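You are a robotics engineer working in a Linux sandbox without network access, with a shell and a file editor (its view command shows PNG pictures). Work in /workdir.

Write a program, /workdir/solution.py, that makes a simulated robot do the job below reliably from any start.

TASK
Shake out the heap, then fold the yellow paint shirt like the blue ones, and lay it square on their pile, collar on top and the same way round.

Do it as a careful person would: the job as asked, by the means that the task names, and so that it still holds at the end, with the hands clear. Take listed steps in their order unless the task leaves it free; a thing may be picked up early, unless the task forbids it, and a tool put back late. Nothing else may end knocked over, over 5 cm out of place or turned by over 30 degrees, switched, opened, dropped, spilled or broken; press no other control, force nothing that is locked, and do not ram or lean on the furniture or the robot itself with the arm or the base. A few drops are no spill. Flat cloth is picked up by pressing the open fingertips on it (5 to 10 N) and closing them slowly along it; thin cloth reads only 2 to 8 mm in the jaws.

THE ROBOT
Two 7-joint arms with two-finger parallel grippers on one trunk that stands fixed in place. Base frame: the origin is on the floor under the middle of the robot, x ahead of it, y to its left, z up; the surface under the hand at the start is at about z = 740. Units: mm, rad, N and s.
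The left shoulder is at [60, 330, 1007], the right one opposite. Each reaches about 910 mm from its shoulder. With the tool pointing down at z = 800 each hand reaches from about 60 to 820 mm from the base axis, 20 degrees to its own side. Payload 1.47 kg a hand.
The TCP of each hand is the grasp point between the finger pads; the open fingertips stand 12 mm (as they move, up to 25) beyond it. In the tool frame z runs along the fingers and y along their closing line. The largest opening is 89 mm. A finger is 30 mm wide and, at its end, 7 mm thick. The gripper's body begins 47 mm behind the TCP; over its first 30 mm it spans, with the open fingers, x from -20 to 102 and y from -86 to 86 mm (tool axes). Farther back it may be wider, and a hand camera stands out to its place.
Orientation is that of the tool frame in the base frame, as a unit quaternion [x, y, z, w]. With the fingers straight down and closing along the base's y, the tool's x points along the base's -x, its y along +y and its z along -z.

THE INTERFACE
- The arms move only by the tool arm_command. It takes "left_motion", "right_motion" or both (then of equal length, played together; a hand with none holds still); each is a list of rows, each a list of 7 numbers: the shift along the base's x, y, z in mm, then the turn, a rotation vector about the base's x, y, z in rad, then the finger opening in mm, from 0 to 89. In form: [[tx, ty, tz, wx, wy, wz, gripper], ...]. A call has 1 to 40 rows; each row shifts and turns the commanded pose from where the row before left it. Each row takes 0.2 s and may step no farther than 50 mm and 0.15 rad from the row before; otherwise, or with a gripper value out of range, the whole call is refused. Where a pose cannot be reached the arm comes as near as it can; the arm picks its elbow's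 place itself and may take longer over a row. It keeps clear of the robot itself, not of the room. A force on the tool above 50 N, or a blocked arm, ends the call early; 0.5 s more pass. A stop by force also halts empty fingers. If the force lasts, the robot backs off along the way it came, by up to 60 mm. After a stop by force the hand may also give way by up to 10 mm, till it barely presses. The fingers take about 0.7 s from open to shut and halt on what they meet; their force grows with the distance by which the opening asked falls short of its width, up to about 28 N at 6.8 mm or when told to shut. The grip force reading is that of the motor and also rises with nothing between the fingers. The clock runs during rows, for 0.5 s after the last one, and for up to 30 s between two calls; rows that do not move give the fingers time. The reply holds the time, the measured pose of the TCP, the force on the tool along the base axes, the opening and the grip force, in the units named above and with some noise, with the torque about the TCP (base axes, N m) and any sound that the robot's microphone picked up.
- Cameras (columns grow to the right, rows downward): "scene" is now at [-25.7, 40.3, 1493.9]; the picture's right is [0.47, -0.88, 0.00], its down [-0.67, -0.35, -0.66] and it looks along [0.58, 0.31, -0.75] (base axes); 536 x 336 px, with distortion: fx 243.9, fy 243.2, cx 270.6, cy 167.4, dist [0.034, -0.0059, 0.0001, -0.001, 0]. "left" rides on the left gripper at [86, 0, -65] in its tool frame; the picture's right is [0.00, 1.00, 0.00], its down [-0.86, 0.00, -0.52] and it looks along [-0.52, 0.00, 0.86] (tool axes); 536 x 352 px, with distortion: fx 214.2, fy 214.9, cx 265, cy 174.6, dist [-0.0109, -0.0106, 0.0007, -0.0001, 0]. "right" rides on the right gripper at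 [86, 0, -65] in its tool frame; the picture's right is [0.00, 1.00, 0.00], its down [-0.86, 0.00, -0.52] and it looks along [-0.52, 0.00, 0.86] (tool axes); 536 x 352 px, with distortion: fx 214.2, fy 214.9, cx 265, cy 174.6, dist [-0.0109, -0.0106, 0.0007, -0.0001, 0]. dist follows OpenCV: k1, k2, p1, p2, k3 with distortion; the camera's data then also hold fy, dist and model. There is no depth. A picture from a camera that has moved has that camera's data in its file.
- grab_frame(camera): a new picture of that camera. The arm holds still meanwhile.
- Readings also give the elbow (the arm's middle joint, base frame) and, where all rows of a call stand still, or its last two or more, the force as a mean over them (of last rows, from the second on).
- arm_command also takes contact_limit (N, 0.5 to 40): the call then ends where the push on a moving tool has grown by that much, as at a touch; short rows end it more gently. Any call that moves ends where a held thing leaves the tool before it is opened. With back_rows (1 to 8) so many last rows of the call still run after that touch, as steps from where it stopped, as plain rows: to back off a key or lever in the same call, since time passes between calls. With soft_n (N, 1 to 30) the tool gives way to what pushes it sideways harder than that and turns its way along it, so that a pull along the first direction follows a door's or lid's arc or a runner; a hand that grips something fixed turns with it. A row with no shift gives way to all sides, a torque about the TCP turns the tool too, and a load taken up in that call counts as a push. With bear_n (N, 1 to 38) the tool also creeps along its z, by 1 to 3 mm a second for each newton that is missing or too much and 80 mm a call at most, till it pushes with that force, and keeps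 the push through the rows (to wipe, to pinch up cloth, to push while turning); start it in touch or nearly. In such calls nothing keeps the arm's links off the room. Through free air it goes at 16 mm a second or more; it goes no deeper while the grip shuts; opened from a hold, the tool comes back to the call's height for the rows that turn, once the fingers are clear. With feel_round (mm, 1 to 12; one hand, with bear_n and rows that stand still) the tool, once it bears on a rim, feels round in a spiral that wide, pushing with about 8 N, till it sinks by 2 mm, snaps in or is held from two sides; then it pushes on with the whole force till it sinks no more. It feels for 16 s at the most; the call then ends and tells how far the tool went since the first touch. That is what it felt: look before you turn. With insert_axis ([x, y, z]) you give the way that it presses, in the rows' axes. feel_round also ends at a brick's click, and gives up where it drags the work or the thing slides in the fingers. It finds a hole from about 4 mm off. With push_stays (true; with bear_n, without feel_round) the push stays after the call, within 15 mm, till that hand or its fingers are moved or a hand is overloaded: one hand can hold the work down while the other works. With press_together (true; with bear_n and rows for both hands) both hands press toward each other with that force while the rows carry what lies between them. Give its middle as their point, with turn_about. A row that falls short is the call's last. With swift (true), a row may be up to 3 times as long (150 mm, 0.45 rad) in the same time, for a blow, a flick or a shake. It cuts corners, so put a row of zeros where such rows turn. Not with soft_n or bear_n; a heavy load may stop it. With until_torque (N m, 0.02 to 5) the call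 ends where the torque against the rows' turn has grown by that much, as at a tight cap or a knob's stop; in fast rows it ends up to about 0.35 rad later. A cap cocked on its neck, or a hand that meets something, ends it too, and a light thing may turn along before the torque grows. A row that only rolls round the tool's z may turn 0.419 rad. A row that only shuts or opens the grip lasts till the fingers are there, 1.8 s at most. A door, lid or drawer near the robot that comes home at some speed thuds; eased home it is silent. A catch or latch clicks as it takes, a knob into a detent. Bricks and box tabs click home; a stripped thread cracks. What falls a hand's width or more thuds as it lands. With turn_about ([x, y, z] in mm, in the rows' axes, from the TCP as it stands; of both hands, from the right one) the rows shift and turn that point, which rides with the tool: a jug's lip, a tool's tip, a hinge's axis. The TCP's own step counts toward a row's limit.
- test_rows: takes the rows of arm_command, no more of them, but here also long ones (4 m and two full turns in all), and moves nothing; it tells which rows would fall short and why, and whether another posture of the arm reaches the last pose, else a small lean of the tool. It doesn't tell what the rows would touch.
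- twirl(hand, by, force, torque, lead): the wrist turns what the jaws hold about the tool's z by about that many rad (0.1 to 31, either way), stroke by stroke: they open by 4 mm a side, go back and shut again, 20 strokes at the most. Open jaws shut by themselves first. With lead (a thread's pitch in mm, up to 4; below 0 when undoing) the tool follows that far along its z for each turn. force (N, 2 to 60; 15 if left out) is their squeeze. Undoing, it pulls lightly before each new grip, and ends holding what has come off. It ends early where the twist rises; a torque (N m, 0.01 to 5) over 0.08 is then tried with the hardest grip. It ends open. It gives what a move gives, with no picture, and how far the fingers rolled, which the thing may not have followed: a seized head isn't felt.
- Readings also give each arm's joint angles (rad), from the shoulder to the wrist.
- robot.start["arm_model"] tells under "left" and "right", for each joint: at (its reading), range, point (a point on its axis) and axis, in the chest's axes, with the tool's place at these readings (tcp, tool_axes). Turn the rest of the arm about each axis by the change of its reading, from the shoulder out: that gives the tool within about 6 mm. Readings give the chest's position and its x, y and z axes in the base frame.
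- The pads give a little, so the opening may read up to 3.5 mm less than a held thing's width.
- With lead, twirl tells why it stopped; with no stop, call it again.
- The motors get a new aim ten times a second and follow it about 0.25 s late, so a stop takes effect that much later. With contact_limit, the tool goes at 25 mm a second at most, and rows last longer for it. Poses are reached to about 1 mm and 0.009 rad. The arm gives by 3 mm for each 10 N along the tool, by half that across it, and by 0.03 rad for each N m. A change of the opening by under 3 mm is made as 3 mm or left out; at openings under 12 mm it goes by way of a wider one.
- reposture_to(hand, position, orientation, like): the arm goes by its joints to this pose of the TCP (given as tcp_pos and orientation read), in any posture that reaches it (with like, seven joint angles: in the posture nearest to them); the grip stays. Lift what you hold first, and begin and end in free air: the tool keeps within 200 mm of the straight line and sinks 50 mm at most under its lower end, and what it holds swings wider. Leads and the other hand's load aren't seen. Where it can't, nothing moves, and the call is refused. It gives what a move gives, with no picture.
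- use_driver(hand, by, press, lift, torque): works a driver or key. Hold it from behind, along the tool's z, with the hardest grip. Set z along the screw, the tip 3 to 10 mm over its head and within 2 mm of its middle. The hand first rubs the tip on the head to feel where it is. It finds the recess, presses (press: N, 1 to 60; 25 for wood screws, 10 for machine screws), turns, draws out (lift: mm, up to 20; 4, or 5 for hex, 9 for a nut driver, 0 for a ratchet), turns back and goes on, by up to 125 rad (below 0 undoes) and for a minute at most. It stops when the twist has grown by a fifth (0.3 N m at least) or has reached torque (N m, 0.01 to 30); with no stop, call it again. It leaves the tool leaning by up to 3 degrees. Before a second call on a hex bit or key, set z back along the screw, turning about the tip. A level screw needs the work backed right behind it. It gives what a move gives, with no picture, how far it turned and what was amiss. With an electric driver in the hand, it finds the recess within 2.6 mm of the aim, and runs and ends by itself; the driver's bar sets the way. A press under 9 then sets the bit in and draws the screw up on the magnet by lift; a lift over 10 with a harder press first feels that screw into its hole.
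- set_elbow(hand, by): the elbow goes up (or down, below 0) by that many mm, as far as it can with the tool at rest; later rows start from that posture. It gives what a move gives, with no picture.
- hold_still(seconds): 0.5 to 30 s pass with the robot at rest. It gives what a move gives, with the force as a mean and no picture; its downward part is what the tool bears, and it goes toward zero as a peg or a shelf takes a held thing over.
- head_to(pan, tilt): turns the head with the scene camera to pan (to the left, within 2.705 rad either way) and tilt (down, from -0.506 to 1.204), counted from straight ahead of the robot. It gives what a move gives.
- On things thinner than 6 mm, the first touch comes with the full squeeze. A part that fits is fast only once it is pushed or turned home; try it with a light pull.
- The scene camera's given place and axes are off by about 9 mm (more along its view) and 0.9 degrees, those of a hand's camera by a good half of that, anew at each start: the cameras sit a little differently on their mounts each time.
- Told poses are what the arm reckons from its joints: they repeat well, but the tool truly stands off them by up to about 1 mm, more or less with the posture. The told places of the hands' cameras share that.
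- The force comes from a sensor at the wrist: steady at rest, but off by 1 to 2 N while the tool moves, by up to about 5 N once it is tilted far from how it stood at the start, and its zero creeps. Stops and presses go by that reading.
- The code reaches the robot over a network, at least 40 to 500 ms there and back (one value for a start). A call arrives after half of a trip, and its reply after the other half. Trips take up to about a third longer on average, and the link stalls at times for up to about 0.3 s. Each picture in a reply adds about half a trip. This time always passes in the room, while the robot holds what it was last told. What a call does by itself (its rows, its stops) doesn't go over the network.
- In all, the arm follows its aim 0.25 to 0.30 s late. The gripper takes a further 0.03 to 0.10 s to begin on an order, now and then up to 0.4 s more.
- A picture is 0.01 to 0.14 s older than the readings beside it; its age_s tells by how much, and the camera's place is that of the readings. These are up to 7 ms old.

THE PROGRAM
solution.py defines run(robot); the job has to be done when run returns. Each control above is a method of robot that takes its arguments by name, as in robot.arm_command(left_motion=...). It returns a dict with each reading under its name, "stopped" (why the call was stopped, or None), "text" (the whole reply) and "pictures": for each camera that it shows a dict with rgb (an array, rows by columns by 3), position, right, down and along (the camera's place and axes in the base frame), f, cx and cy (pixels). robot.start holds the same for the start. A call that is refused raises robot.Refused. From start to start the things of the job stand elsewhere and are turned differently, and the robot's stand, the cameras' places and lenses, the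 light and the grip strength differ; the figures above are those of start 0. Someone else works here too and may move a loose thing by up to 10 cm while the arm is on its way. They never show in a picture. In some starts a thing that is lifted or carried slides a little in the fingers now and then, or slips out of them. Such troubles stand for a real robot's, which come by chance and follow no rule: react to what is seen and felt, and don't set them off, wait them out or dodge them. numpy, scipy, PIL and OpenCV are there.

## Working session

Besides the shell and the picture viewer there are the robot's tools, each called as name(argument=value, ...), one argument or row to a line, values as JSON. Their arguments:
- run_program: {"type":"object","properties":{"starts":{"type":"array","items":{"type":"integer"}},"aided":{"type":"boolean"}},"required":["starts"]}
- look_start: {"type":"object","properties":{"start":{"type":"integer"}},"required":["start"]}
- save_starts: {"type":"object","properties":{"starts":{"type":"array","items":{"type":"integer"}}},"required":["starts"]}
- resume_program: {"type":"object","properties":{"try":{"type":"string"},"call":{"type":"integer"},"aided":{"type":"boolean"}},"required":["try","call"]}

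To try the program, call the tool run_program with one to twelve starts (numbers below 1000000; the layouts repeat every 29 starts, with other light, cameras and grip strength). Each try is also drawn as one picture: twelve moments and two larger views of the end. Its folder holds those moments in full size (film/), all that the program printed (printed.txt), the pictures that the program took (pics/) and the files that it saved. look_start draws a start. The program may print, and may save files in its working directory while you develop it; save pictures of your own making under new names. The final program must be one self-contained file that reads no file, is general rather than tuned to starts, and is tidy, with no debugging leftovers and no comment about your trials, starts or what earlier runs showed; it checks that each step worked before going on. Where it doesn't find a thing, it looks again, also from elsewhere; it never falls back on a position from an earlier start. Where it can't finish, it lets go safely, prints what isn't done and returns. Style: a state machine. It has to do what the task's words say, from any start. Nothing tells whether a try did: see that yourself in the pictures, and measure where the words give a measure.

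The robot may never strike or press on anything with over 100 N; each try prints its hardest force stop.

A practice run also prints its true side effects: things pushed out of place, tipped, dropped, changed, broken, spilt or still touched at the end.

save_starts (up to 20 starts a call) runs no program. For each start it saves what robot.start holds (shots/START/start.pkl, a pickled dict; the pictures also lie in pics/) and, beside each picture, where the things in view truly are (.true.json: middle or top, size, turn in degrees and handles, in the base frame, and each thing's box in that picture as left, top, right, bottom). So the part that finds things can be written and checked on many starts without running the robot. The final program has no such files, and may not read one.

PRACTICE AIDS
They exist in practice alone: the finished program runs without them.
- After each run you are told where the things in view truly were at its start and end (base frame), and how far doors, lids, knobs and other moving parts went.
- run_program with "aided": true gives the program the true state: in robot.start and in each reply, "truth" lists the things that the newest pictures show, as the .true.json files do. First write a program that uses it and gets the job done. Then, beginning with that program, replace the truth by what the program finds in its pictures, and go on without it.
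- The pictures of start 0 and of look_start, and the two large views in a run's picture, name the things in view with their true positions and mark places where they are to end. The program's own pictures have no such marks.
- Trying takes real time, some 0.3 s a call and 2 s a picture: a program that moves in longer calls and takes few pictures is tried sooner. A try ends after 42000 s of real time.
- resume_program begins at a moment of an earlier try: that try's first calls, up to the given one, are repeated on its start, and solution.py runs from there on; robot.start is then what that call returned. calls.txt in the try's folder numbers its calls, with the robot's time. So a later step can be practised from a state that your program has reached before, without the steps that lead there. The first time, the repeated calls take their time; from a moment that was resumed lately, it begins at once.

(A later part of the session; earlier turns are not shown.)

```bash
cd /workdir && sed -n 1,420p solution.py
```

```text
"""Shake out the yellow shirt, fold it like the blue ones and lay it on their pile."""
import cv2
import numpy as np
from scipy.spatial import cKDTree
from scipy.spatial.transform import Rotation

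LEFT, RIGHT = "left", "right"
HANDS = (LEFT, RIGHT)
TABLE = 740.0
PILE_TOP = TABLE + 42
rad = np.radians
V = dict(tilt=20, twist=0, jiggle=1, depth=45, gape=70, cant=3)  #DEV
note = lambda *a, **k: None  #DEV


# ---------------------------------------------------------------- plane geometry

def unit(heading):
    return np.array([np.cos(heading), np.sin(heading)])


def heading_of(vector):
    return float(np.arctan2(vector[1], vector[0]))


def wrap(angle, about=0.0, period=2 * np.pi):
    return about + (angle - about + period / 2) % period - period / 2


def length(vector):
    return float(np.linalg.norm(vector))


def axes(heading):
    """Columns: to the right of the heading (u), and along it (v)."""
    c, s = np.cos(heading), np.sin(heading)
    return np.stack([np.stack([s, c], -1), np.stack([-c, s], -1)], -2)


class Frame:
    """A place and a heading on the table."""

    def __init__(self, origin, heading):
        self.origin, self.heading = np.array(origin, float), float(heading)
        self.u, self.v = axes(self.heading).T

    def place(self, *uv):
        return self.origin + np.squeeze(np.array(uv, float)) @ axes(self.heading).T

    def local(self, xy):
        return (np.asarray(xy, float) - self.origin) @ axes(self.heading)


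# ---------------------------------------------------------------- pictures as maps of the table

CELL = 2.0
MAP_ORIGIN = np.array([80.0, -350.0])
GRID_X, GRID_Y = np.meshgrid(np.arange(MAP_ORIGIN[0], 1000, CELL), np.arange(MAP_ORIGIN[1], 950, CELL), indexing="ij")


def to_cell(xy):
    """Column and row in the map."""
    return ((np.asarray(xy, float) - MAP_ORIGIN) / CELL)[..., ::-1]


def from_cell(cell):
    return MAP_ORIGIN + np.asarray(cell, float)[..., ::-1] * CELL


def disc(radius):
    n = 2 * int(round(radius / CELL)) + 1
    return cv2.getStructuringElement(cv2.MORPH_ELLIPSE, (n, n))


def morph(mask, operation, radius):
    return cv2.morphologyEx(mask.astype(np.uint8), operation, disc(radius)) > 0


def largest(mask):
    count, labels, stats, _ = cv2.connectedComponentsWithStats(mask.astype(np.uint8), connectivity=4)
    return labels == 1 + np.argmax(stats[1:, cv2.CC_STAT_AREA]) if count > 1 else np.zeros(mask.shape, bool)


def contour(mask):
    return max(cv2.findContours(mask.astype(np.uint8), cv2.RETR_EXTERNAL, cv2.CHAIN_APPROX_NONE)[0], key=len)


def filled(cells):
    return cv2.fillPoly(np.zeros(GRID_X.shape, np.uint8), [cells]) > 0


def area(mask):
    return float(mask.sum()) * CELL ** 2


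def points(mask, every=1):
    part = np.s_[::every, ::every]
    return np.c_[GRID_X[part][mask[part]], GRID_Y[part][mask[part]]]


def resample(polygon, step):
    closed = np.vstack([polygon, polygon[:1]])
    run = np.r_[0, np.cumsum(np.linalg.norm(np.diff(closed, axis=0), axis=1))]
    at = np.arange(step / 2, run[-1], step)
    return np.c_[np.interp(at, run, closed[:, 0]), np.interp(at, run, closed[:, 1])]


def outward_normals(curve, span):
    along = np.roll(curve, -span, 0) - np.roll(curve, span, 0)
    normals = np.c_[along[:, 1], -along[:, 0]] / (np.linalg.norm(along, axis=1)[:, None] + 1e-9)
    return normals * np.sign(np.sum(normals * (curve - curve.mean(0))))


class TopView:
    """A picture projected onto a level plane, with its colours balanced on the grey table."""

    def __init__(self, picture, height):
        ray = np.stack([GRID_X, GRID_Y, np.full_like(GRID_X, height)], -1) - picture["position"]
        depth = np.maximum(ray @ picture["along"], 1e-3)
        x, y = ray @ picture["right"] / depth, ray @ picture["down"] / depth
        k1, k2, p1, p2, k3 = picture.get("dist", [0] * 5)
        r2 = np.minimum(x * x + y * y, 3.2)
        gain = 1 + r2 * (k1 + r2 * (k2 + r2 * k3))
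        col = picture["f"] * (x * gain + 2 * p1 * x * y + p2 * (r2 + 2 * x * x)) + picture["cx"]
        row = picture.get("fy", picture["f"]) * (y * gain + p1 * (r2 + 2 * y * y) + 2 * p2 * x * y) + picture["cy"]
        rows, cols = picture["rgb"].shape[:2]
        self.seen = (r2 < 3.2) & (col > 0) & (col < cols - 1) & (row > 0) & (row < rows - 1)
        col, row = (np.where(self.seen, a, -9).astype(np.float32) for a in (col, row))
        self.rgb = cv2.remap(np.ascontiguousarray(picture["rgb"]), col, row, cv2.INTER_LINEAR)
        colour = self.rgb.astype(np.float32) + 1
        high, low = colour.max(-1), colour.min(-1)
        grey = self.seen & (high > 70) & (high < 253) & (low > 0.72 * high)
        colour /= np.median(colour[grey], axis=0) if grey.sum() > 500 else 170.0
        r, g, b = np.moveaxis(colour, -1, 0)
        self.light = colour.mean(-1)
        self.yellow = self.seen & (b < 0.66 * g) & (g > 0.76 * r) & (g < 1.08 * r) & (g > 0.13)
        self.purple = self.seen & (b > 1.12 * g) & (r > 0.95 * g) & (b > 0.2)
        self.blue = self.seen & (b > 1.45 * r) & (g > 1.15 * r) & (b > 0.12)


def find_front_edge(picture):
    """The x of the table's near edge: the first step in brightness on the way toward the robot."""
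    view = TopView(picture, TABLE)
    x, y = picture["position"][:2]
    band = np.abs(GRID_Y[0] - y) < 170
    usable = (view.seen & ~morph(view.yellow, cv2.MORPH_DILATE, 8))[:, band]
    light = np.log(cv2.blur(view.light, (5, 1))[:, band])
    for row in range(int(to_cell([x - 80, y])[1]), 3, -1):
        both = usable[row - 3] & usable[row + 3]
        if both.sum() > 40 and abs(np.median((light[row + 3] - light[row - 3])[both])) > 0.12:
            return float(GRID_X[row - 2, 0])
    return None


def find_pile(picture):
    """The middle of the blue pile, headed toward its collars."""
    footprint, ink = np.ones(GRID_X.shape, bool), None
    for height in (TABLE + 6, PILE_TOP - 3):
        view = TopView(picture, height)
        blue = largest(morph(morph(view.blue, cv2.MORPH_OPEN, 4), cv2.MORPH_CLOSE, 8))
        if area(blue) < 12000:
            return None
        hull = filled(cv2.convexHull(contour(blue)))
        if (morph(hull, cv2.MORPH_DILATE, 4) & ~view.seen).any():
            return None
        footprint &= hull
        ink = view.purple & hull
    if area(ink) < 500 or not 30000 < area(footprint) < 60000:
        return None
    middle, _, turn = cv2.minAreaRect(points(footprint).astype(np.float32))
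    return Frame(middle, wrap(rad(turn), heading_of(middle - points(ink).mean(0)), np.pi / 2))


# ---------------------------------------------------------------- the shirt

# Outline of the flat shirt: u across from its middle, v up from the hem.
HEM_CORNER, ARMPIT, CUFF, SLEEVE_TIP, NECK_POINT = np.array([(145., 0), (159, 252), (200, 237), (253, 318), (57, 428)])
HALF_PATTERN = np.array([(0, 0), HEM_CORNER, ARMPIT, CUFF, SLEEVE_TIP, (135, 383), NECK_POINT, (30, 419), (0, 416)])
PATTERN = np.vstack([HALF_PATTERN, HALF_PATTERN[-2:0:-1] * [-1, 1]])
RIM = resample(PATTERN, 12)
RIM_NORMALS = outward_normals(RIM, 1)
RIM_WEIGHTS = 1 + 1.5 * (np.linalg.norm(np.abs(RIM) - CUFF, axis=1) < 70)
PATTERN_CORNERS = [(HEM_CORNER, 135), (CUFF, 107), (SLEEVE_TIP, 197), (NECK_POINT, 262)]
PATTERN_MARGIN = np.array([350, 90])
OFF_PATTERN = CELL * cv2.distanceTransform(
    cv2.fillPoly(np.ones((300, 350), np.uint8), [np.round((PATTERN + PATTERN_MARGIN) / CELL).astype(np.int32)], 0),
    cv2.DIST_L2, 3)
FOLD_LINE = 88.0
HEM_GRIP = np.array([123.0, 18.0])
SLEEVE_GRIP = np.array([222.0, 312.0])


class Corner:
    def __init__(self, place, inward, bluntness):
        self.place, self.inward, self.bluntness = place, inward / length(inward), bluntness

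    def inside(self, depth):
        return self.place + depth * self.inward


class Shirt:
    """The yellow shirt's silhouette in one picture."""

    def __init__(self, picture, height=TABLE + 5):
        view = self.view = TopView(picture, height)
        cloth = morph(morph(view.yellow, cv2.MORPH_CLOSE, 3), cv2.MORPH_OPEN, 5)
        cloth &= largest(morph(cloth, cv2.MORPH_DILATE, 10))
        self.found = area(cloth) > 6000
        if not self.found:
            return
        hull = filled(cv2.convexHull(cv2.findNonZero(cloth.astype(np.uint8))))
        ink = morph(morph((view.purple | view.blue) & hull & ~cloth, cv2.MORPH_CLOSE, 8), cv2.MORPH_OPEN, 10)
        self.mask = filled(contour(largest(morph(cloth | ink, cv2.MORPH_CLOSE, 5))))
        self.area = area(self.mask)
        self.print_area = area(view.purple & morph(self.mask, cv2.MORPH_ERODE, 10))
        self.edge = resample(from_cell(contour(self.mask)[:, 0]), 4)
        self.corners = self.find_corners()

    def find_corners(self, radius=45):
        """Convex corners of the silhouette, the sharpest first."""
        kernel = disc(radius).astype(np.float32) / disc(radius).sum()
        col, row = np.round(to_cell(self.edge)).astype(int).T
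        share, x, y = (cv2.filter2D((self.mask * a).astype(np.float32), -1, kernel)[row, col] for a in (1, GRID_X, GRID_Y))
        corners = []
        for i in np.argsort(share):
            sharpest_here = share[i] <= share[np.arange(i - 4, i + 5) % len(share)].min()
            if share[i] < 0.43 and sharpest_here and all(length(self.edge[i] - c.place) > radius for c in corners):
                corners.append(Corner(self.edge[i], np.array([x[i], y[i]]) / share[i] - self.edge[i], float(share[i])))
        return corners

    def fit_pattern(self):
        """Lay the flat pattern on the silhouette: its frame, a score to 1, and each rim point's misfit."""
        normal_weight = 30.0
        tree = cKDTree(np.c_[self.edge, normal_weight * outward_normals(self.edge, 3)])
        body = points(self.mask, 6)
        poses = []
        for corner in self.corners[:9]:
            for uv, bisector in PATTERN_CORNERS:
                for side in (1, -1):
                    for turn in (-0.25, 0, 0.25):
                        heading = heading_of(corner.inward) - side * rad(bisector - 90) + turn
                        poses.append([*(corner.place - axes(heading) @ (uv * [side, 1])), heading])
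        poses = np.array(poses or [[*body.mean(0), 0]])
        for width in (28, 24, 20, 16, 14, 12, 12, 12, None):
            turns = axes(poses[:, 2])
            rim = poses[:, None, :2] + np.einsum("nij,kj->nki", turns, RIM)
            normals = np.einsum("nij,kj->nki", turns, RIM_NORMALS)
            misfit, nearest = tree.query(np.concatenate([rim, normal_weight * normals], -1), distance_upper_bound=70)
            misfit, nearest = np.minimum(misfit, 100), np.minimum(nearest, len(self.edge) - 1)
            if width is None:
                break
            weight = RIM_WEIGHTS * np.exp(-0.5 * (misfit / width) ** 2)
            middle = rim.mean(1)
            arm = (rim - middle[:, None]) / 200
            slope = np.dstack([normals, arm[..., 0] * normals[..., 1] - arm[..., 1] * normals[..., 0]])
            gap = ((self.edge[nearest] - rim) * normals).sum(-1)
            step = np.linalg.solve(np.einsum("nk,nki,nkj->nij", weight, slope, slope) + np.eye(3),
                                   np.einsum("nk,nki,nk->ni", weight, slope, gap)[..., None])[..., 0]
            poses[:, 2] += step[:, 2] / 200
            poses[:, :2] = middle + step[:, :2] - axes(poses[:, 2]) @ RIM.mean(0)
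        inside = np.einsum("nki,nij->nkj", body[None] - poses[:, None, :2], turns)
        col, row = np.moveaxis(np.round((inside + PATTERN_MARGIN) / CELL).astype(int), -1, 0)
        off = OFF_PATTERN[np.clip(row, 0, 299), np.clip(col, 0, 349)]
        scores = np.average(np.exp(-0.5 * (misfit / 13) ** 2), 1, RIM_WEIGHTS) - 0.7 * np.clip((off - 8) / 30, 0, 1).mean(1)
        best = int(np.argmax(scores))
        return Frame(poses[best, :2], wrap(poses[best, 2], rad(90))), float(scores[best]), misfit[best]

    def nearest_edge(self, xy):
        return self.edge[np.argmin(np.linalg.norm(self.edge - xy, axis=1))]

    def span(self, frame, axis, at, band=12):
        """Where the silhouette begins and ends along one axis of a frame, at a value of the other."""
        uv = frame.local(self.edge)
        values = uv[np.abs(uv[:, 1 - axis] - at) < band, axis]
        return (values.min(), values.max()) if len(values) else (0.0, 0.0)

    def box(self, heading):
        """The silhouette's middle line near a heading: a frame at its lower end, its width and its length."""
        frame = Frame(self.edge.mean(0), heading)
        for _ in range(3):
            v = frame.local(self.edge)[:, 1]
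            levels = np.linspace(v.min() + 30, v.max() - 55, 15)
            spans = np.array([self.span(frame, 0, level, 5) for level in levels])
            slope, shift = np.polyfit(levels, spans.mean(1), 1)
            frame = Frame(frame.place(shift, 0), frame.heading - np.arctan(slope))
        start = np.median([self.span(frame, 1, u, 5)[0] for u in range(-50, 51, 10)])
        return Frame(frame.place(0, start), frame.heading), float(np.median(np.ptp(spans, axis=1))), \
            float(frame.local(self.edge)[:, 1].max() - start)


# ---------------------------------------------------------------- the arms

SHOULDER = {LEFT: np.array([60.0, 330.0, 1007.0]), RIGHT: np.array([60.0, -330.0, 1007.0])}
TIP = 24.0  # the shut fingertips stand this far beyond the TCP
EASY_STRETCH, FULL_STRETCH = 618.0, 628.0  # from the shoulder to the wrist
GAPE = 46.0


class Interrupted(Exception):
    """A step did not go as planned."""


def tool_turn(spin, lean):
    return Rotation.from_rotvec([lean[1], -lean[0], 0]) * Rotation.from_euler("z", spin) * Rotation.from_euler("x", np.pi)


def bearing(hand, xy):
    return heading_of(np.asarray(xy)[:2] - SHOULDER[hand][:2])


def stretch(hand, tip, lean):
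    tilt = length(lean)
    along = np.r_[np.sinc(tilt / np.pi) * np.asarray(lean), -np.cos(tilt)]
    wrist = np.asarray(tip) - (247 + TIP) * along - SHOULDER[hand]
    return float(np.hypot(length(wrist - (wrist @ along) * along) - 76, wrist @ along))


def least_lean(hand, tip):
    """The smallest outward lean of the fingers with which the arm reaches a point."""
    leans = [tilt * unit(bearing(hand, tip)) for tilt in rad(np.arange(0, 80, 2))]
    return min(leans, key=lambda lean: max(stretch(hand, tip, lean), EASY_STRETCH))


class Pose:
    """A hand's fingertip point, the heading of its camera side, the lean of its fingers and their opening."""

    def __init__(self, hand, tip, spin, opening, lean=None):
        self.hand, self.tip, self.spin, self.opening = hand, np.array(tip, float), float(spin), float(opening)
        self.lean = least_lean(hand, self.tip) if lean is None else np.array(lean, float)
        self.turn = tool_turn(self.spin, self.lean)
        self.tcp = self.tip - TIP * self.turn.as_matrix()[:, 2]

    def to(self, xy, height, spin=None, opening=None, lean=None):
        """This hand at another place; the height counts from the table."""
        return Pose(self.hand, [*xy[:2], TABLE + height], self.spin if spin is None else spin,
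                    self.opening if opening is None else opening, lean)

    def shifted(self, x=0.0, y=0.0, z=0.0, opening=None):
        tip = self.tip + [x, y, z]
        lean = self.lean if stretch(self.hand, tip, self.lean) < FULL_STRETCH + 6 else None
        return Pose(self.hand, tip, self.spin, self.opening if opening is None else opening, lean)

    def toward(self, other, share):
        mix = lambda a, b: a + (b - a) * share
        return Pose(self.hand, mix(self.tip, other.tip), mix(self.spin, other.spin), other.opening, mix(self.lean, other.lean))

    def row_to(self, other):
        return np.r_[other.tcp - self.tcp, (other.turn * self.turn.inv()).as_rotvec(), other.opening]


class Grasp:
    """A pinch at a point, with the fold it raises along a heading.

    Where an inward direction is given, the inner finger stays put and the outer one sweeps the cloth's edge up to it.
    """

    def __init__(self, hand, xy, ridge, inward=None, turn=0.0, gape=GAPE, thickness=4.0, cant=0.0):
        self.hand, self.pose = hand, None
        outward = bearing(hand, xy)
        wanted = wrap(ridge, outward - turn / 2, np.pi)
        for share in (0, 0.25, 0.5, 0.75, 1):
            spin = wanted + share * wrap(outward - wanted, 0, np.pi)
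            ahead, across = unit(wrap(spin, outward, np.pi)), unit(spin + np.pi / 2)
            self.sweep = np.zeros(2) if inward is None else across * (across @ inward)
            for tilt in rad(np.arange(0, 37, 3)):
                start = xy + min(10, 50 * tilt) * ahead - self.sweep * gape / 2
                tip = [*start, TABLE + thickness + 3 + 15 * np.sin(tilt) + gape / 2 * np.sin(cant)]
                lean = tilt * ahead + cant * self.sweep
                if stretch(hand, tip, lean) <= FULL_STRETCH:
                    self.pose, self.effort = Pose(hand, tip, spin, gape, lean), tilt + share
                    return


def hands_clear(left, right):
    """Whether two poses keep the grippers apart and the arms uncrossed."""
    apart = left.tip[:2] - right.tip[:2]
    return length(apart) > 240 and -25 < np.degrees(wrap(heading_of(apart), rad(90))) < 200


class Arms:
    """Turns poses into rows, and keeps track of where the hands were sent."""

    def __init__(self, robot):
        self.robot, self.reading, self.pose = robot, robot.start, {}
        for hand, way in ((LEFT, 1), (RIGHT, -1)):
            wrist = way * self.reading[hand + "_joint angles"][6]
            self.measure(hand, bearing(hand, self.reading[hand + "_tcp_pos"]) + wrist, self.reading[hand + "_width"])

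    def measure(self, hand, spin_near, opening):
        turn = Rotation.from_quat(self.reading[hand + "_orientation"])
        along = turn.as_matrix()[:, 2]
        lean = along[:2] / np.sinc(np.arccos(np.clip(-along[2], -1, 1)) / np.pi)
        spin = heading_of((Rotation.from_rotvec([-lean[1], lean[0], 0]) * turn).as_matrix()[:, 0])
        tip = np.array(self.reading[hand + "_tcp_pos"]) + TIP * along
        self.pose[hand] = Pose(hand, tip, wrap(spin, spin_near), min(opening, 89), lean)

    def move(self, *stations, **options):
        """Pass through stations, each a tuple of poses and, last, the longest step in mm on the way there."""
        hands = [hand for hand in HANDS if any(p.hand == hand for *poses, _ in stations for p in poses)]
        path = [{hand: self.pose[hand] for hand in hands}]
        for *poses, step in stations:
            start = path[-1]
            goal = {**start, **{p.hand: p for p in poses}}
            count = 1
            while True:
                part = [{h: start[h].toward(goal[h], k / count) for h in hands} for k in range(count + 1)]
                rows = np.array([a[h].row_to(b[h]) for a, b in zip(part, part[1:]) for h in hands])
                if np.linalg.norm(rows[:, :3], axis=1).max() <= step and \
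                        np.linalg.norm(rows[:, 3:6], axis=1).max() <= (0.38 if step > 48 else 0.14):
                    break
                count += 1
            path += part[1:]
        if any(step > 48 for *_, step in stations):
            options["swift"] = True
        for first in range(0, len(path) - 1, 40):
            part = path[first:first + 41]
            motions = {h + "_motion": [a[h].row_to(b[h]).tolist() for a, b in zip(part, part[1:])] for h in hands}
            self.reading = self.robot.arm_command(**motions, **options)
            stopped = self.reading["stopped"]
            for hand in hands:
```

```bash
cd /workdir && sed -n 420,761p solution.py
```

```text
            for hand in hands:
                goal = self.pose[hand] = part[-1][hand]
                settled = length(motions[hand + "_motion"][-1][:3]) < 25
                astray = length(goal.tcp - self.reading[hand + "_tcp_pos"]) > 15
                if stopped or settled or astray:
                    self.measure(hand, goal.spin, goal.opening)
            if stopped and "contact_limit" not in options:
                raise Interrupted(stopped)
            if stopped:
                return

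    def holds(self, hand):
        return 0.8 < self.reading[hand + "_width"] < 25

    def require_hold(self, *hands):
        if not all(self.holds(hand) for hand in hands):
            raise Interrupted("the cloth is not in the fingers")

    def pinch(self, *grasps):
        """Press the open fingertips on the cloth and close them slowly along it."""
        above = lambda z: [g.pose.shifted(z=z) for g in grasps]
        self.move((*above(100), 110), (*above(22), 80), (*above(0), 24))
        start = [self.pose[g.hand] for g in grasps]
        stations = [(*start, 48)] * 4
        for share in (0.75, 0.52, 0.32, 0, 0):
            nudge = 0.3 * (len(stations) % 2)
            stations.append((*[p.shifted(*(g.sweep * (p.opening * (1 - share) - 4) / 2 + nudge), opening=p.opening * share)
                               for p, g in zip(start, grasps)], 48))
        self.move(*stations, bear_n=7)
        for g in grasps:
            self.pose[g.hand] = self.pose[g.hand].shifted(z=-3)
        self.require_hold(*[g.hand for g in grasps])

    def letting_go(self):
        """The stations that open the shut hands and lift both clear."""
        shut = [p for p in self.pose.values() if p.opening < 10]
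        low = [p for p in self.pose.values() if p.tip[2] < TABLE + 170]
        opened = [p.shifted(opening=30) for p in shut]
        return [(*opened, 48)] * (2 if shut else 0) + [(*[p.shifted(z=40, opening=44) for p in low], 48),
                                                       (*[p.shifted(z=130, opening=44) for p in low], 100)] * bool(low)


# ---------------------------------------------------------------- the job

class Job:
    """A state machine: each state does one step, checks it and returns the next state."""

    def __init__(self, robot):
        self.robot, self.arms = robot, Arms(robot)
        self.pile = self.front = self.shirt = self.frame = None
        self.lifts = 0

    def run(self):
        state = self.survey
        while state:
            note(state.__name__)  #DEV
            try:
                state = state()
            except Interrupted as reason:
                note("interrupted", reason)  #DEV
                state = self.recover

    # -- looking

    def look(self, xy, height):
        """Let go, park the right hand and take a picture from above a point with the left one."""
        left, right = self.arms.pose[LEFT], self.arms.pose[RIGHT]
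        eye = left.to(np.asarray(xy) - [50, 0], height, spin=0, opening=89, lean=[rad(18), 0])
        parked = right.to([390, -170], 270, spin=rad(50), opening=GAPE)
        self.arms.move(*self.arms.letting_go(), (eye, parked, 120), (eye, parked, 120))
        return self.robot.grab_frame(camera=LEFT)["pictures"][LEFT]

    def look_at_shirt(self, xy, height, level=TABLE + 5):
        for dx, dy, dz in ((0, 0, 0), (40, -120, 20), (0, 150, 20)):
            self.picture = self.look(np.asarray(xy) + [dx, dy], height + dz)
            self.shirt = Shirt(self.picture, level)
            if self.shirt.found:
                return self.shirt
        raise Interrupted("the shirt is not in view")

    def survey(self):
        for xy in ([510, 300], [440, 150], [560, 50]):
            picture = self.look(xy, 500)
            self.front = self.front or find_front_edge(picture)
            self.pile = self.pile or find_pile(picture)
            if self.front and self.pile:
                self.beside_pile = max(self.pile.place(u, v)[1] for u in (-97, 97) for v in (-117, 117))
                note("front", self.front, "pile", self.pile.origin, np.degrees(self.pile.heading), self.beside_pile)  #DEV
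                self.shirt = Shirt(picture)
                return self.shake_out if self.shirt.found else self.assess
        print("Not done: the pile or the table's edge was not found.")
        return None

    def assess(self):
        """Look at the shirt on the table and choose how to open it further."""
        shirt = self.look_at_shirt([self.front + 260, self.beside_pile + 280], 500)
        self.frame, score, misfit = shirt.fit_pattern()
        flat = self.lies_flat(misfit)
        note("score %.2f area %.0f print %.0f heading %.0f" % (score, shirt.area, shirt.print_area, np.degrees(self.frame.heading)), shirt=shirt, frame=self.frame)  #DEV
        if flat and shirt.print_area < 400:
            return self.fold_far_side
        if self.lifts >= 9 or self.arms.reading["clock"] > 150:  #DEV
            print("Not done: the shirt could not be spread flat.")
            return None
        if score > 0.3 and shirt.area > 62000:
            self.grasps = self.choose_side()
            if self.grasps:
                return self.lay_by_side
        self.grasps = self.choose_ends()
        return self.lay_by_ends if self.grasps else self.shake_out

    def lies_flat(self, misfit):
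        """Whether the far side, the collar and the hem lie as in the pattern, with the near side folded in."""
        u, v = RIM.T
        good = misfit < 20
        shares = [good[part].mean() for part in ((u > -70) & (v < 5), (u > 100) & (v < 225), (u > 150) & (v >= 225), (u > -60) & (v > 375))]
        near = [-self.shirt.span(self.frame, 0, level)[0] for level in (40, 130, 220, 300, 360)]
        note("shares", np.round(shares, 2), "near", np.round(near))  #DEV
        return min(shares) > 0.65 and 70 < min(near) and max(near) < 122 and abs(self.frame.heading - rad(90)) < rad(30)

    # -- choosing where to take hold

    def on_table(self, xy):
        return xy[0] > self.front + 5 and (np.abs(self.pile.local(xy)) > [112, 132]).any()

    def choose_side(self):
        """The hem corner and the sleeve of one side, for the right and the left hand."""
        choices = []
        for side in (1, -1):
            hem, tip = (self.frame.place(uv * [side, 1]) for uv in (HEM_CORNER, SLEEVE_TIP))
            hem_seen, tip_seen = self.shirt.nearest_edge(hem), self.shirt.nearest_edge(tip)
            hem_off, tip_off = length(hem_seen - hem), length(tip_seen - tip)
            for corner in self.shirt.corners:
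                if length(corner.place - hem) < hem_off + 25:
                    hem_seen = corner.place
                    break
            if hem_off > 120 or tip_off > 50:
                continue
            inward = -side * self.frame.u
            at = {RIGHT: self.point_inside(hem_seen, self.frame.place(HEM_GRIP * [side, 1]) - hem),
                  LEFT: self.point_inside(tip_seen, self.frame.place(SLEEVE_GRIP * [side, 1]) - tip)}
            turn = wrap(rad(80) - self.frame.heading)
            grasps = [Grasp(hand, at[hand], self.frame.heading, inward, turn) for hand in HANDS]
            if all(g.pose and self.on_table(at[g.hand]) for g in grasps) and hands_clear(grasps[0].pose, grasps[1].pose):
                choices.append((hem_off + 2 * tip_off + 60 * (side < 0), grasps))
        return min(choices, key=lambda c: c[0])[1] if choices else None

    def point_inside(self, edge_point, offset):
        """A point at an offset from the silhouette's edge, moved further in if it has too little cloth round it."""
        depth = cv2.distanceTransform(self.shirt.mask.astype(np.uint8), cv2.DIST_L2, 3) * CELL
        inner = points(depth >= 14)
        return inner[np.argmin(np.linalg.norm(inner - (edge_point + offset), axis=1))]

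    def choose_ends(self):
        """The two corners that lie farthest apart, where the hands can take them."""
        choices = []
        for left in self.shirt.corners[:7]:
            for right in self.shirt.corners[:7]:
                apart = left.place - right.place
                if length(apart) < 380:
                    continue
                at = {LEFT: left.inside(22), RIGHT: right.inside(22)}
                turn = wrap(rad(75) - heading_of(apart))
                grasps = [Grasp(hand, at[hand], heading_of(c.inward), turn=turn) for hand, c in zip(HANDS, (left, right))]
                if all(g.pose and self.on_table(at[g.hand]) for g in grasps) and hands_clear(grasps[0].pose, grasps[1].pose):
                    choices.append((length(apart) - 300 * (left.bluntness + right.bluntness) - 30 * abs(turn), grasps))
        return max(choices, key=lambda c: c[0])[1] if choices else None

    # -- opening the shirt

    def shaking(self, *poses, times=2):
        up, down = (*poses, 120), (*[p.shifted(z=-100) for p in poses], 120)
        return [up] + [down, down, up, up] * times

    def shake_out(self):
        """Lift the shirt by a corner, shake it and draw it out along the table."""
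        self.lifts += 1
        corners = [c for c in self.shirt.corners if self.on_table(c.inside(22))]
        grasps = [Grasp(LEFT, c.inside(22), heading_of(c.inward)) for c in corners]
        grasps.append(Grasp(LEFT, points(self.shirt.mask).mean(0), 0, thickness=20))
        self.arms.pinch(next(g for g in grasps if g.pose))
        hand = self.arms.pose[LEFT]
        tail = np.array([self.front + 140, self.beside_pile + 75])
        head = tail + 450 * unit(rad(75))
        high = hand.to(tail + [40, 20], 595, spin=rad(10), lean=[rad(40), 0])
        self.arms.move((hand.shifted(z=120), 120), (high, 120), *self.shaking(high))
        self.arms.require_hold(LEFT)
        self.arms.move((high.to(tail, 480, lean=[rad(25), 0]), 65), (high.to((tail + head) / 2, 245), 65), (high.to(head, 22), 65))
        return self.assess

    def line_of_hands(self):
        apart = self.arms.pose[LEFT].tip - self.arms.pose[RIGHT].tip
        return wrap(heading_of(apart), rad(90)), length(apart)

    def hold_up(self, pair, span, slack):
        """Lift the cloth with both hands and draw it taut between them; gives the span."""
        self.arms.move((*[p.shifted(z=110) for p in self.arms.pose.values()], 110), (*pair(span), 100), (*pair(span), 100))
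        self.arms.require_hold(*HANDS)
        wide = pair(span + slack)
        self.arms.move((*wide, 6), contact_limit=2)
        self.arms.require_hold(*HANDS)
        note("span", self.line_of_hands()[1], scene=True)  #DEV
        return self.line_of_hands()[1] - 8

    def far_limit(self, y):
        """How far ahead the right hand can hold cloth up at this y."""
        return SHOULDER[RIGHT][0] + np.sqrt(800 ** 2 - (y - SHOULDER[RIGHT][1]) ** 2)

    def lay_by_ends(self):
        """Stretch the shirt between two far corners, shake it and draw it down toward the robot."""
        self.lifts += 1
        self.arms.pinch(*self.grasps)
        held, (line, span) = dict(self.arms.pose), self.line_of_hands()

        def pair(xy, height, heading, span):
            ends = {RIGHT: np.array(xy), LEFT: xy + span * unit(heading)}
            return [held[h].to(ends[h], height, held[h].spin + heading - line) for h in HANDS]

        y = self.beside_pile + 40
        x = min(self.far_limit(y), self.front + 320)
        middle = np.array([x - 50, y]) + 240 * unit(rad(78))
        span = self.hold_up(lambda d: pair(middle - d / 2 * unit(rad(78)), 350, rad(78), d), span - 10, max(40, 540 - span))
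        high, end = pair([x, y], 350, rad(78), span), np.array([self.front + 55, y + 15])
        self.arms.move(*self.shaking(*high, times=1), (*pair([x, y], 290, rad(78), span), 60),
                       (*pair(0.4 * np.array([x, y]) + 0.6 * end, 130, rad(78), span), 55), (*pair(end, 18, rad(78), span), 50))
        return self.assess

    def lay_by_side(self):
        """Hang the shirt by one side, lay it down toward the robot and fold the held side in."""
        self.lifts += 1
        self.arms.pinch(*self.grasps)
        held, (_, span) = dict(self.arms.pose), self.line_of_hands()
        goal = Frame([max(self.front + 135, 385), self.beside_pile + 55], rad(88))
        grip = {RIGHT: HEM_GRIP, LEFT: SLEEVE_GRIP}

        def pair(right, left, span, twist=0.0):
            """Each hand by its u and its height, a span apart."""
            across, up = np.subtract(left, right)
            along = np.sqrt(max(span ** 2 - across ** 2 - up ** 2, 100 ** 2))
            turn = goal.heading - np.arctan2(across, along) - self.frame.heading if right[0] > -50 else goal.heading - self.frame.heading
            return [held[LEFT].to(goal.place(left[0], HEM_GRIP[1] + along), left[1], held[LEFT].spin + turn + twist),
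                    held[RIGHT].to(goal.place(right[0], HEM_GRIP[1]), right[1], held[RIGHT].spin + turn)]

        far = min(self.far_limit(goal.origin[1] + 18) - goal.origin[0], 235)
        rise = 310 * np.sin(rad(V["tilt"]))
        twist = rad(V["twist"])
        span = max(span - 10, 285)
        span = self.hold_up(lambda d: pair((far - 20, 520 - rise), (far + 60, 520), d, twist), span, max(30, 350 - span))
        high = pair((far, 515 - rise), (far + 115, 515), span, twist)
        stations = self.shaking(*high, times=V["jiggle"]) + [(*high, 100)]
        stations.append((*pair((far, 470 - rise), (far + 105, 470), span, twist), 50))
        for right, left, share in (((far - 25, 275), (far - 40, 275 + rise * 0.75), 1), ((45, 205), (0, 268), 0.7), ((-55, 118), (-112, 187), 0.3),
                            ((-113, 42), (-184, 102), 0)):
            stations.append((*pair(right, left, span, twist * share), 55))
        stations += self.flap(lambda right, left: pair(right, left, span - 8), -1, {hand: grip[hand][0] for hand in HANDS}, FOLD_LINE)[1:]
        self.arms.move(*stations)
        return self.assess

    # -- folding

    @staticmethod
    def flap(pair, side, reach, line):
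        """Stations that carry a side over a fold line; reach is how far out each hand holds it."""
        stations = []
        for share in (0.2, 0.4, 0.6, 0.8, 1):
            angle = share * np.pi
            at = [(side * (line + (reach[h] - line) * np.cos(angle) + 10 * share),
                   8 + 0.85 * (reach[h] - line) * np.sin(angle) + (10 if h == RIGHT else 15) * share) for h in (RIGHT, LEFT)]
            stations.append((*pair(*at), 42))
        return stations

    def fold_far_side(self):
        frame, shirt = self.frame, self.shirt
        hem = np.array([shirt.span(frame, 0, 22)[1], shirt.span(frame, 1, 110)[0]]) + HEM_GRIP - HEM_CORNER
        grip = {RIGHT: hem, LEFT: frame.local(shirt.nearest_edge(frame.place(SLEEVE_TIP))) + SLEEVE_GRIP - SLEEVE_TIP}
        grasps = [Grasp(hand, frame.place(grip[hand]), frame.heading, -frame.u) for hand in HANDS]
        if not all(g.pose for g in grasps):
            raise Interrupted("the far side is out of reach")
        self.arms.pinch(*grasps)
        held = dict(self.arms.pose)

        def pair(right, left):
            return [held[h].to(frame.place(u, grip[h][1]), height) for h, (u, height) in ((LEFT, left), (RIGHT, right))]

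        self.arms.move(*self.flap(pair, 1, {hand: grip[hand][0] for hand in HANDS}, FOLD_LINE))
        return self.fold_in_half

    def fold_in_half(self):
        shirt = self.look_at_shirt(self.frame.place(0, 210), 380, TABLE + 10)
        frame, width, size = shirt.box(self.frame.heading)
        self.frame = frame
        note("strip %.0f x %.0f" % (width, size), np.round([shirt.span(frame, 0, v) for v in (30, 120, 210, 300, 370)]).tolist(), shirt=shirt)  #DEV
        self.arms.pinch(Grasp(LEFT, frame.place(0, 24), frame.heading + np.pi / 2, frame.v))
        hand, radius = self.arms.pose[LEFT], (size - 45 - 24) / 2
        self.arms.move(*[(hand.to(frame.place(0, 24 + radius * (1 - np.cos(a))), 8 + 0.88 * radius * np.sin(a) + 5 * a), 46)
                         for a in rad(np.arange(15, 181, 15))])
        self.arms.require_hold(LEFT)
        return self.stack

    def stack(self):
        """Take the folded shirt by its collar end, turn it over and lay it on the pile."""
        shirt = self.look_at_shirt((self.frame.place(0, 310) + self.pile.origin) / 2, 440, TABLE + 18)
        pile = self.pile = find_pile(self.picture) or self.pile
        frame, width, size = shirt.box(self.frame.heading)
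        note("parcel %.0f x %.0f" % (width, size), "pile", pile.origin, np.degrees(pile.heading), shirt=shirt)  #DEV
        hang = size - V["depth"]
        turn = wrap(pile.heading + np.pi - frame.heading)
        self.arms.pinch(Grasp(LEFT, frame.place(0, hang), frame.heading + np.pi / 2, -frame.v, turn, gape=V["gape"], thickness=8, cant=rad(V["cant"])))
        hand, top = self.arms.pose[LEFT], PILE_TOP - TABLE
        rising = [(hand.to(frame.place(0, 25 + (hang - 25) * np.cos(a)), 10 + (hang - 5) * np.sin(a)), 46) for a in rad([20, 45, 70, 90])]
        start = -size / 2 + 10
        high = hand.to(pile.place(0, start), top + hang + 35, hand.spin + turn)
        self.arms.move(*rising, (hand.to(frame.place(0, 25), top + hang + 45), 46), (high, 60), (high, 60))
        self.arms.require_hold(LEFT)
        note("over pile", scene=True)  #DEV
        self.arms.move(*[(high.to(pile.place(0, start + (hang - 10) * np.cos(a)), top + 18 + (hang - 22) * np.sin(a)), 35)
                         for a in rad([88, 70, 50, 25, 0])])
        return self.check

    def check(self):
        shirt = self.look_at_shirt(self.pile.origin, 380, PILE_TOP + 15)
        frame, width, size = shirt.box(self.pile.heading)
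        note("stacked %.0f x %.0f" % (width, size), "off", self.pile.local(frame.place(0, size / 2)).round(), "turn %.0f" % np.degrees(frame.heading - self.pile.heading), shirt=shirt, scene=True)  #DEV
        return None

    def recover(self):
        """Set down whatever is still held, over the free table."""
        self.lifts += 1
        held = [self.arms.pose[hand] for hand in HANDS if self.arms.holds(hand) and self.arms.pose[hand].tip[2] > TABLE + 80]
        if len(held) == 1:
            other = self.arms.pose[LEFT if held[0].hand == RIGHT else RIGHT]
            away = other.to([390, -170] if other.hand == RIGHT else [450, self.beside_pile + 520], max(other.tip[2] - TABLE, 270), opening=GAPE)
            end = [self.front + 90, self.beside_pile + 60] if held[0].hand == RIGHT else [self.front + 250, self.beside_pile + 500]
            self.arms.move((away, 100), (held[0].to(end, 25), 55))
        return self.assess


def run(robot):
    import sys; sys.path.insert(0, "/workdir/dev"); import devlog  #DEV
    robot = devlog.attach(robot, globals())  #DEV
    Job(robot).run()
    devlog.finish()  #DEV
```

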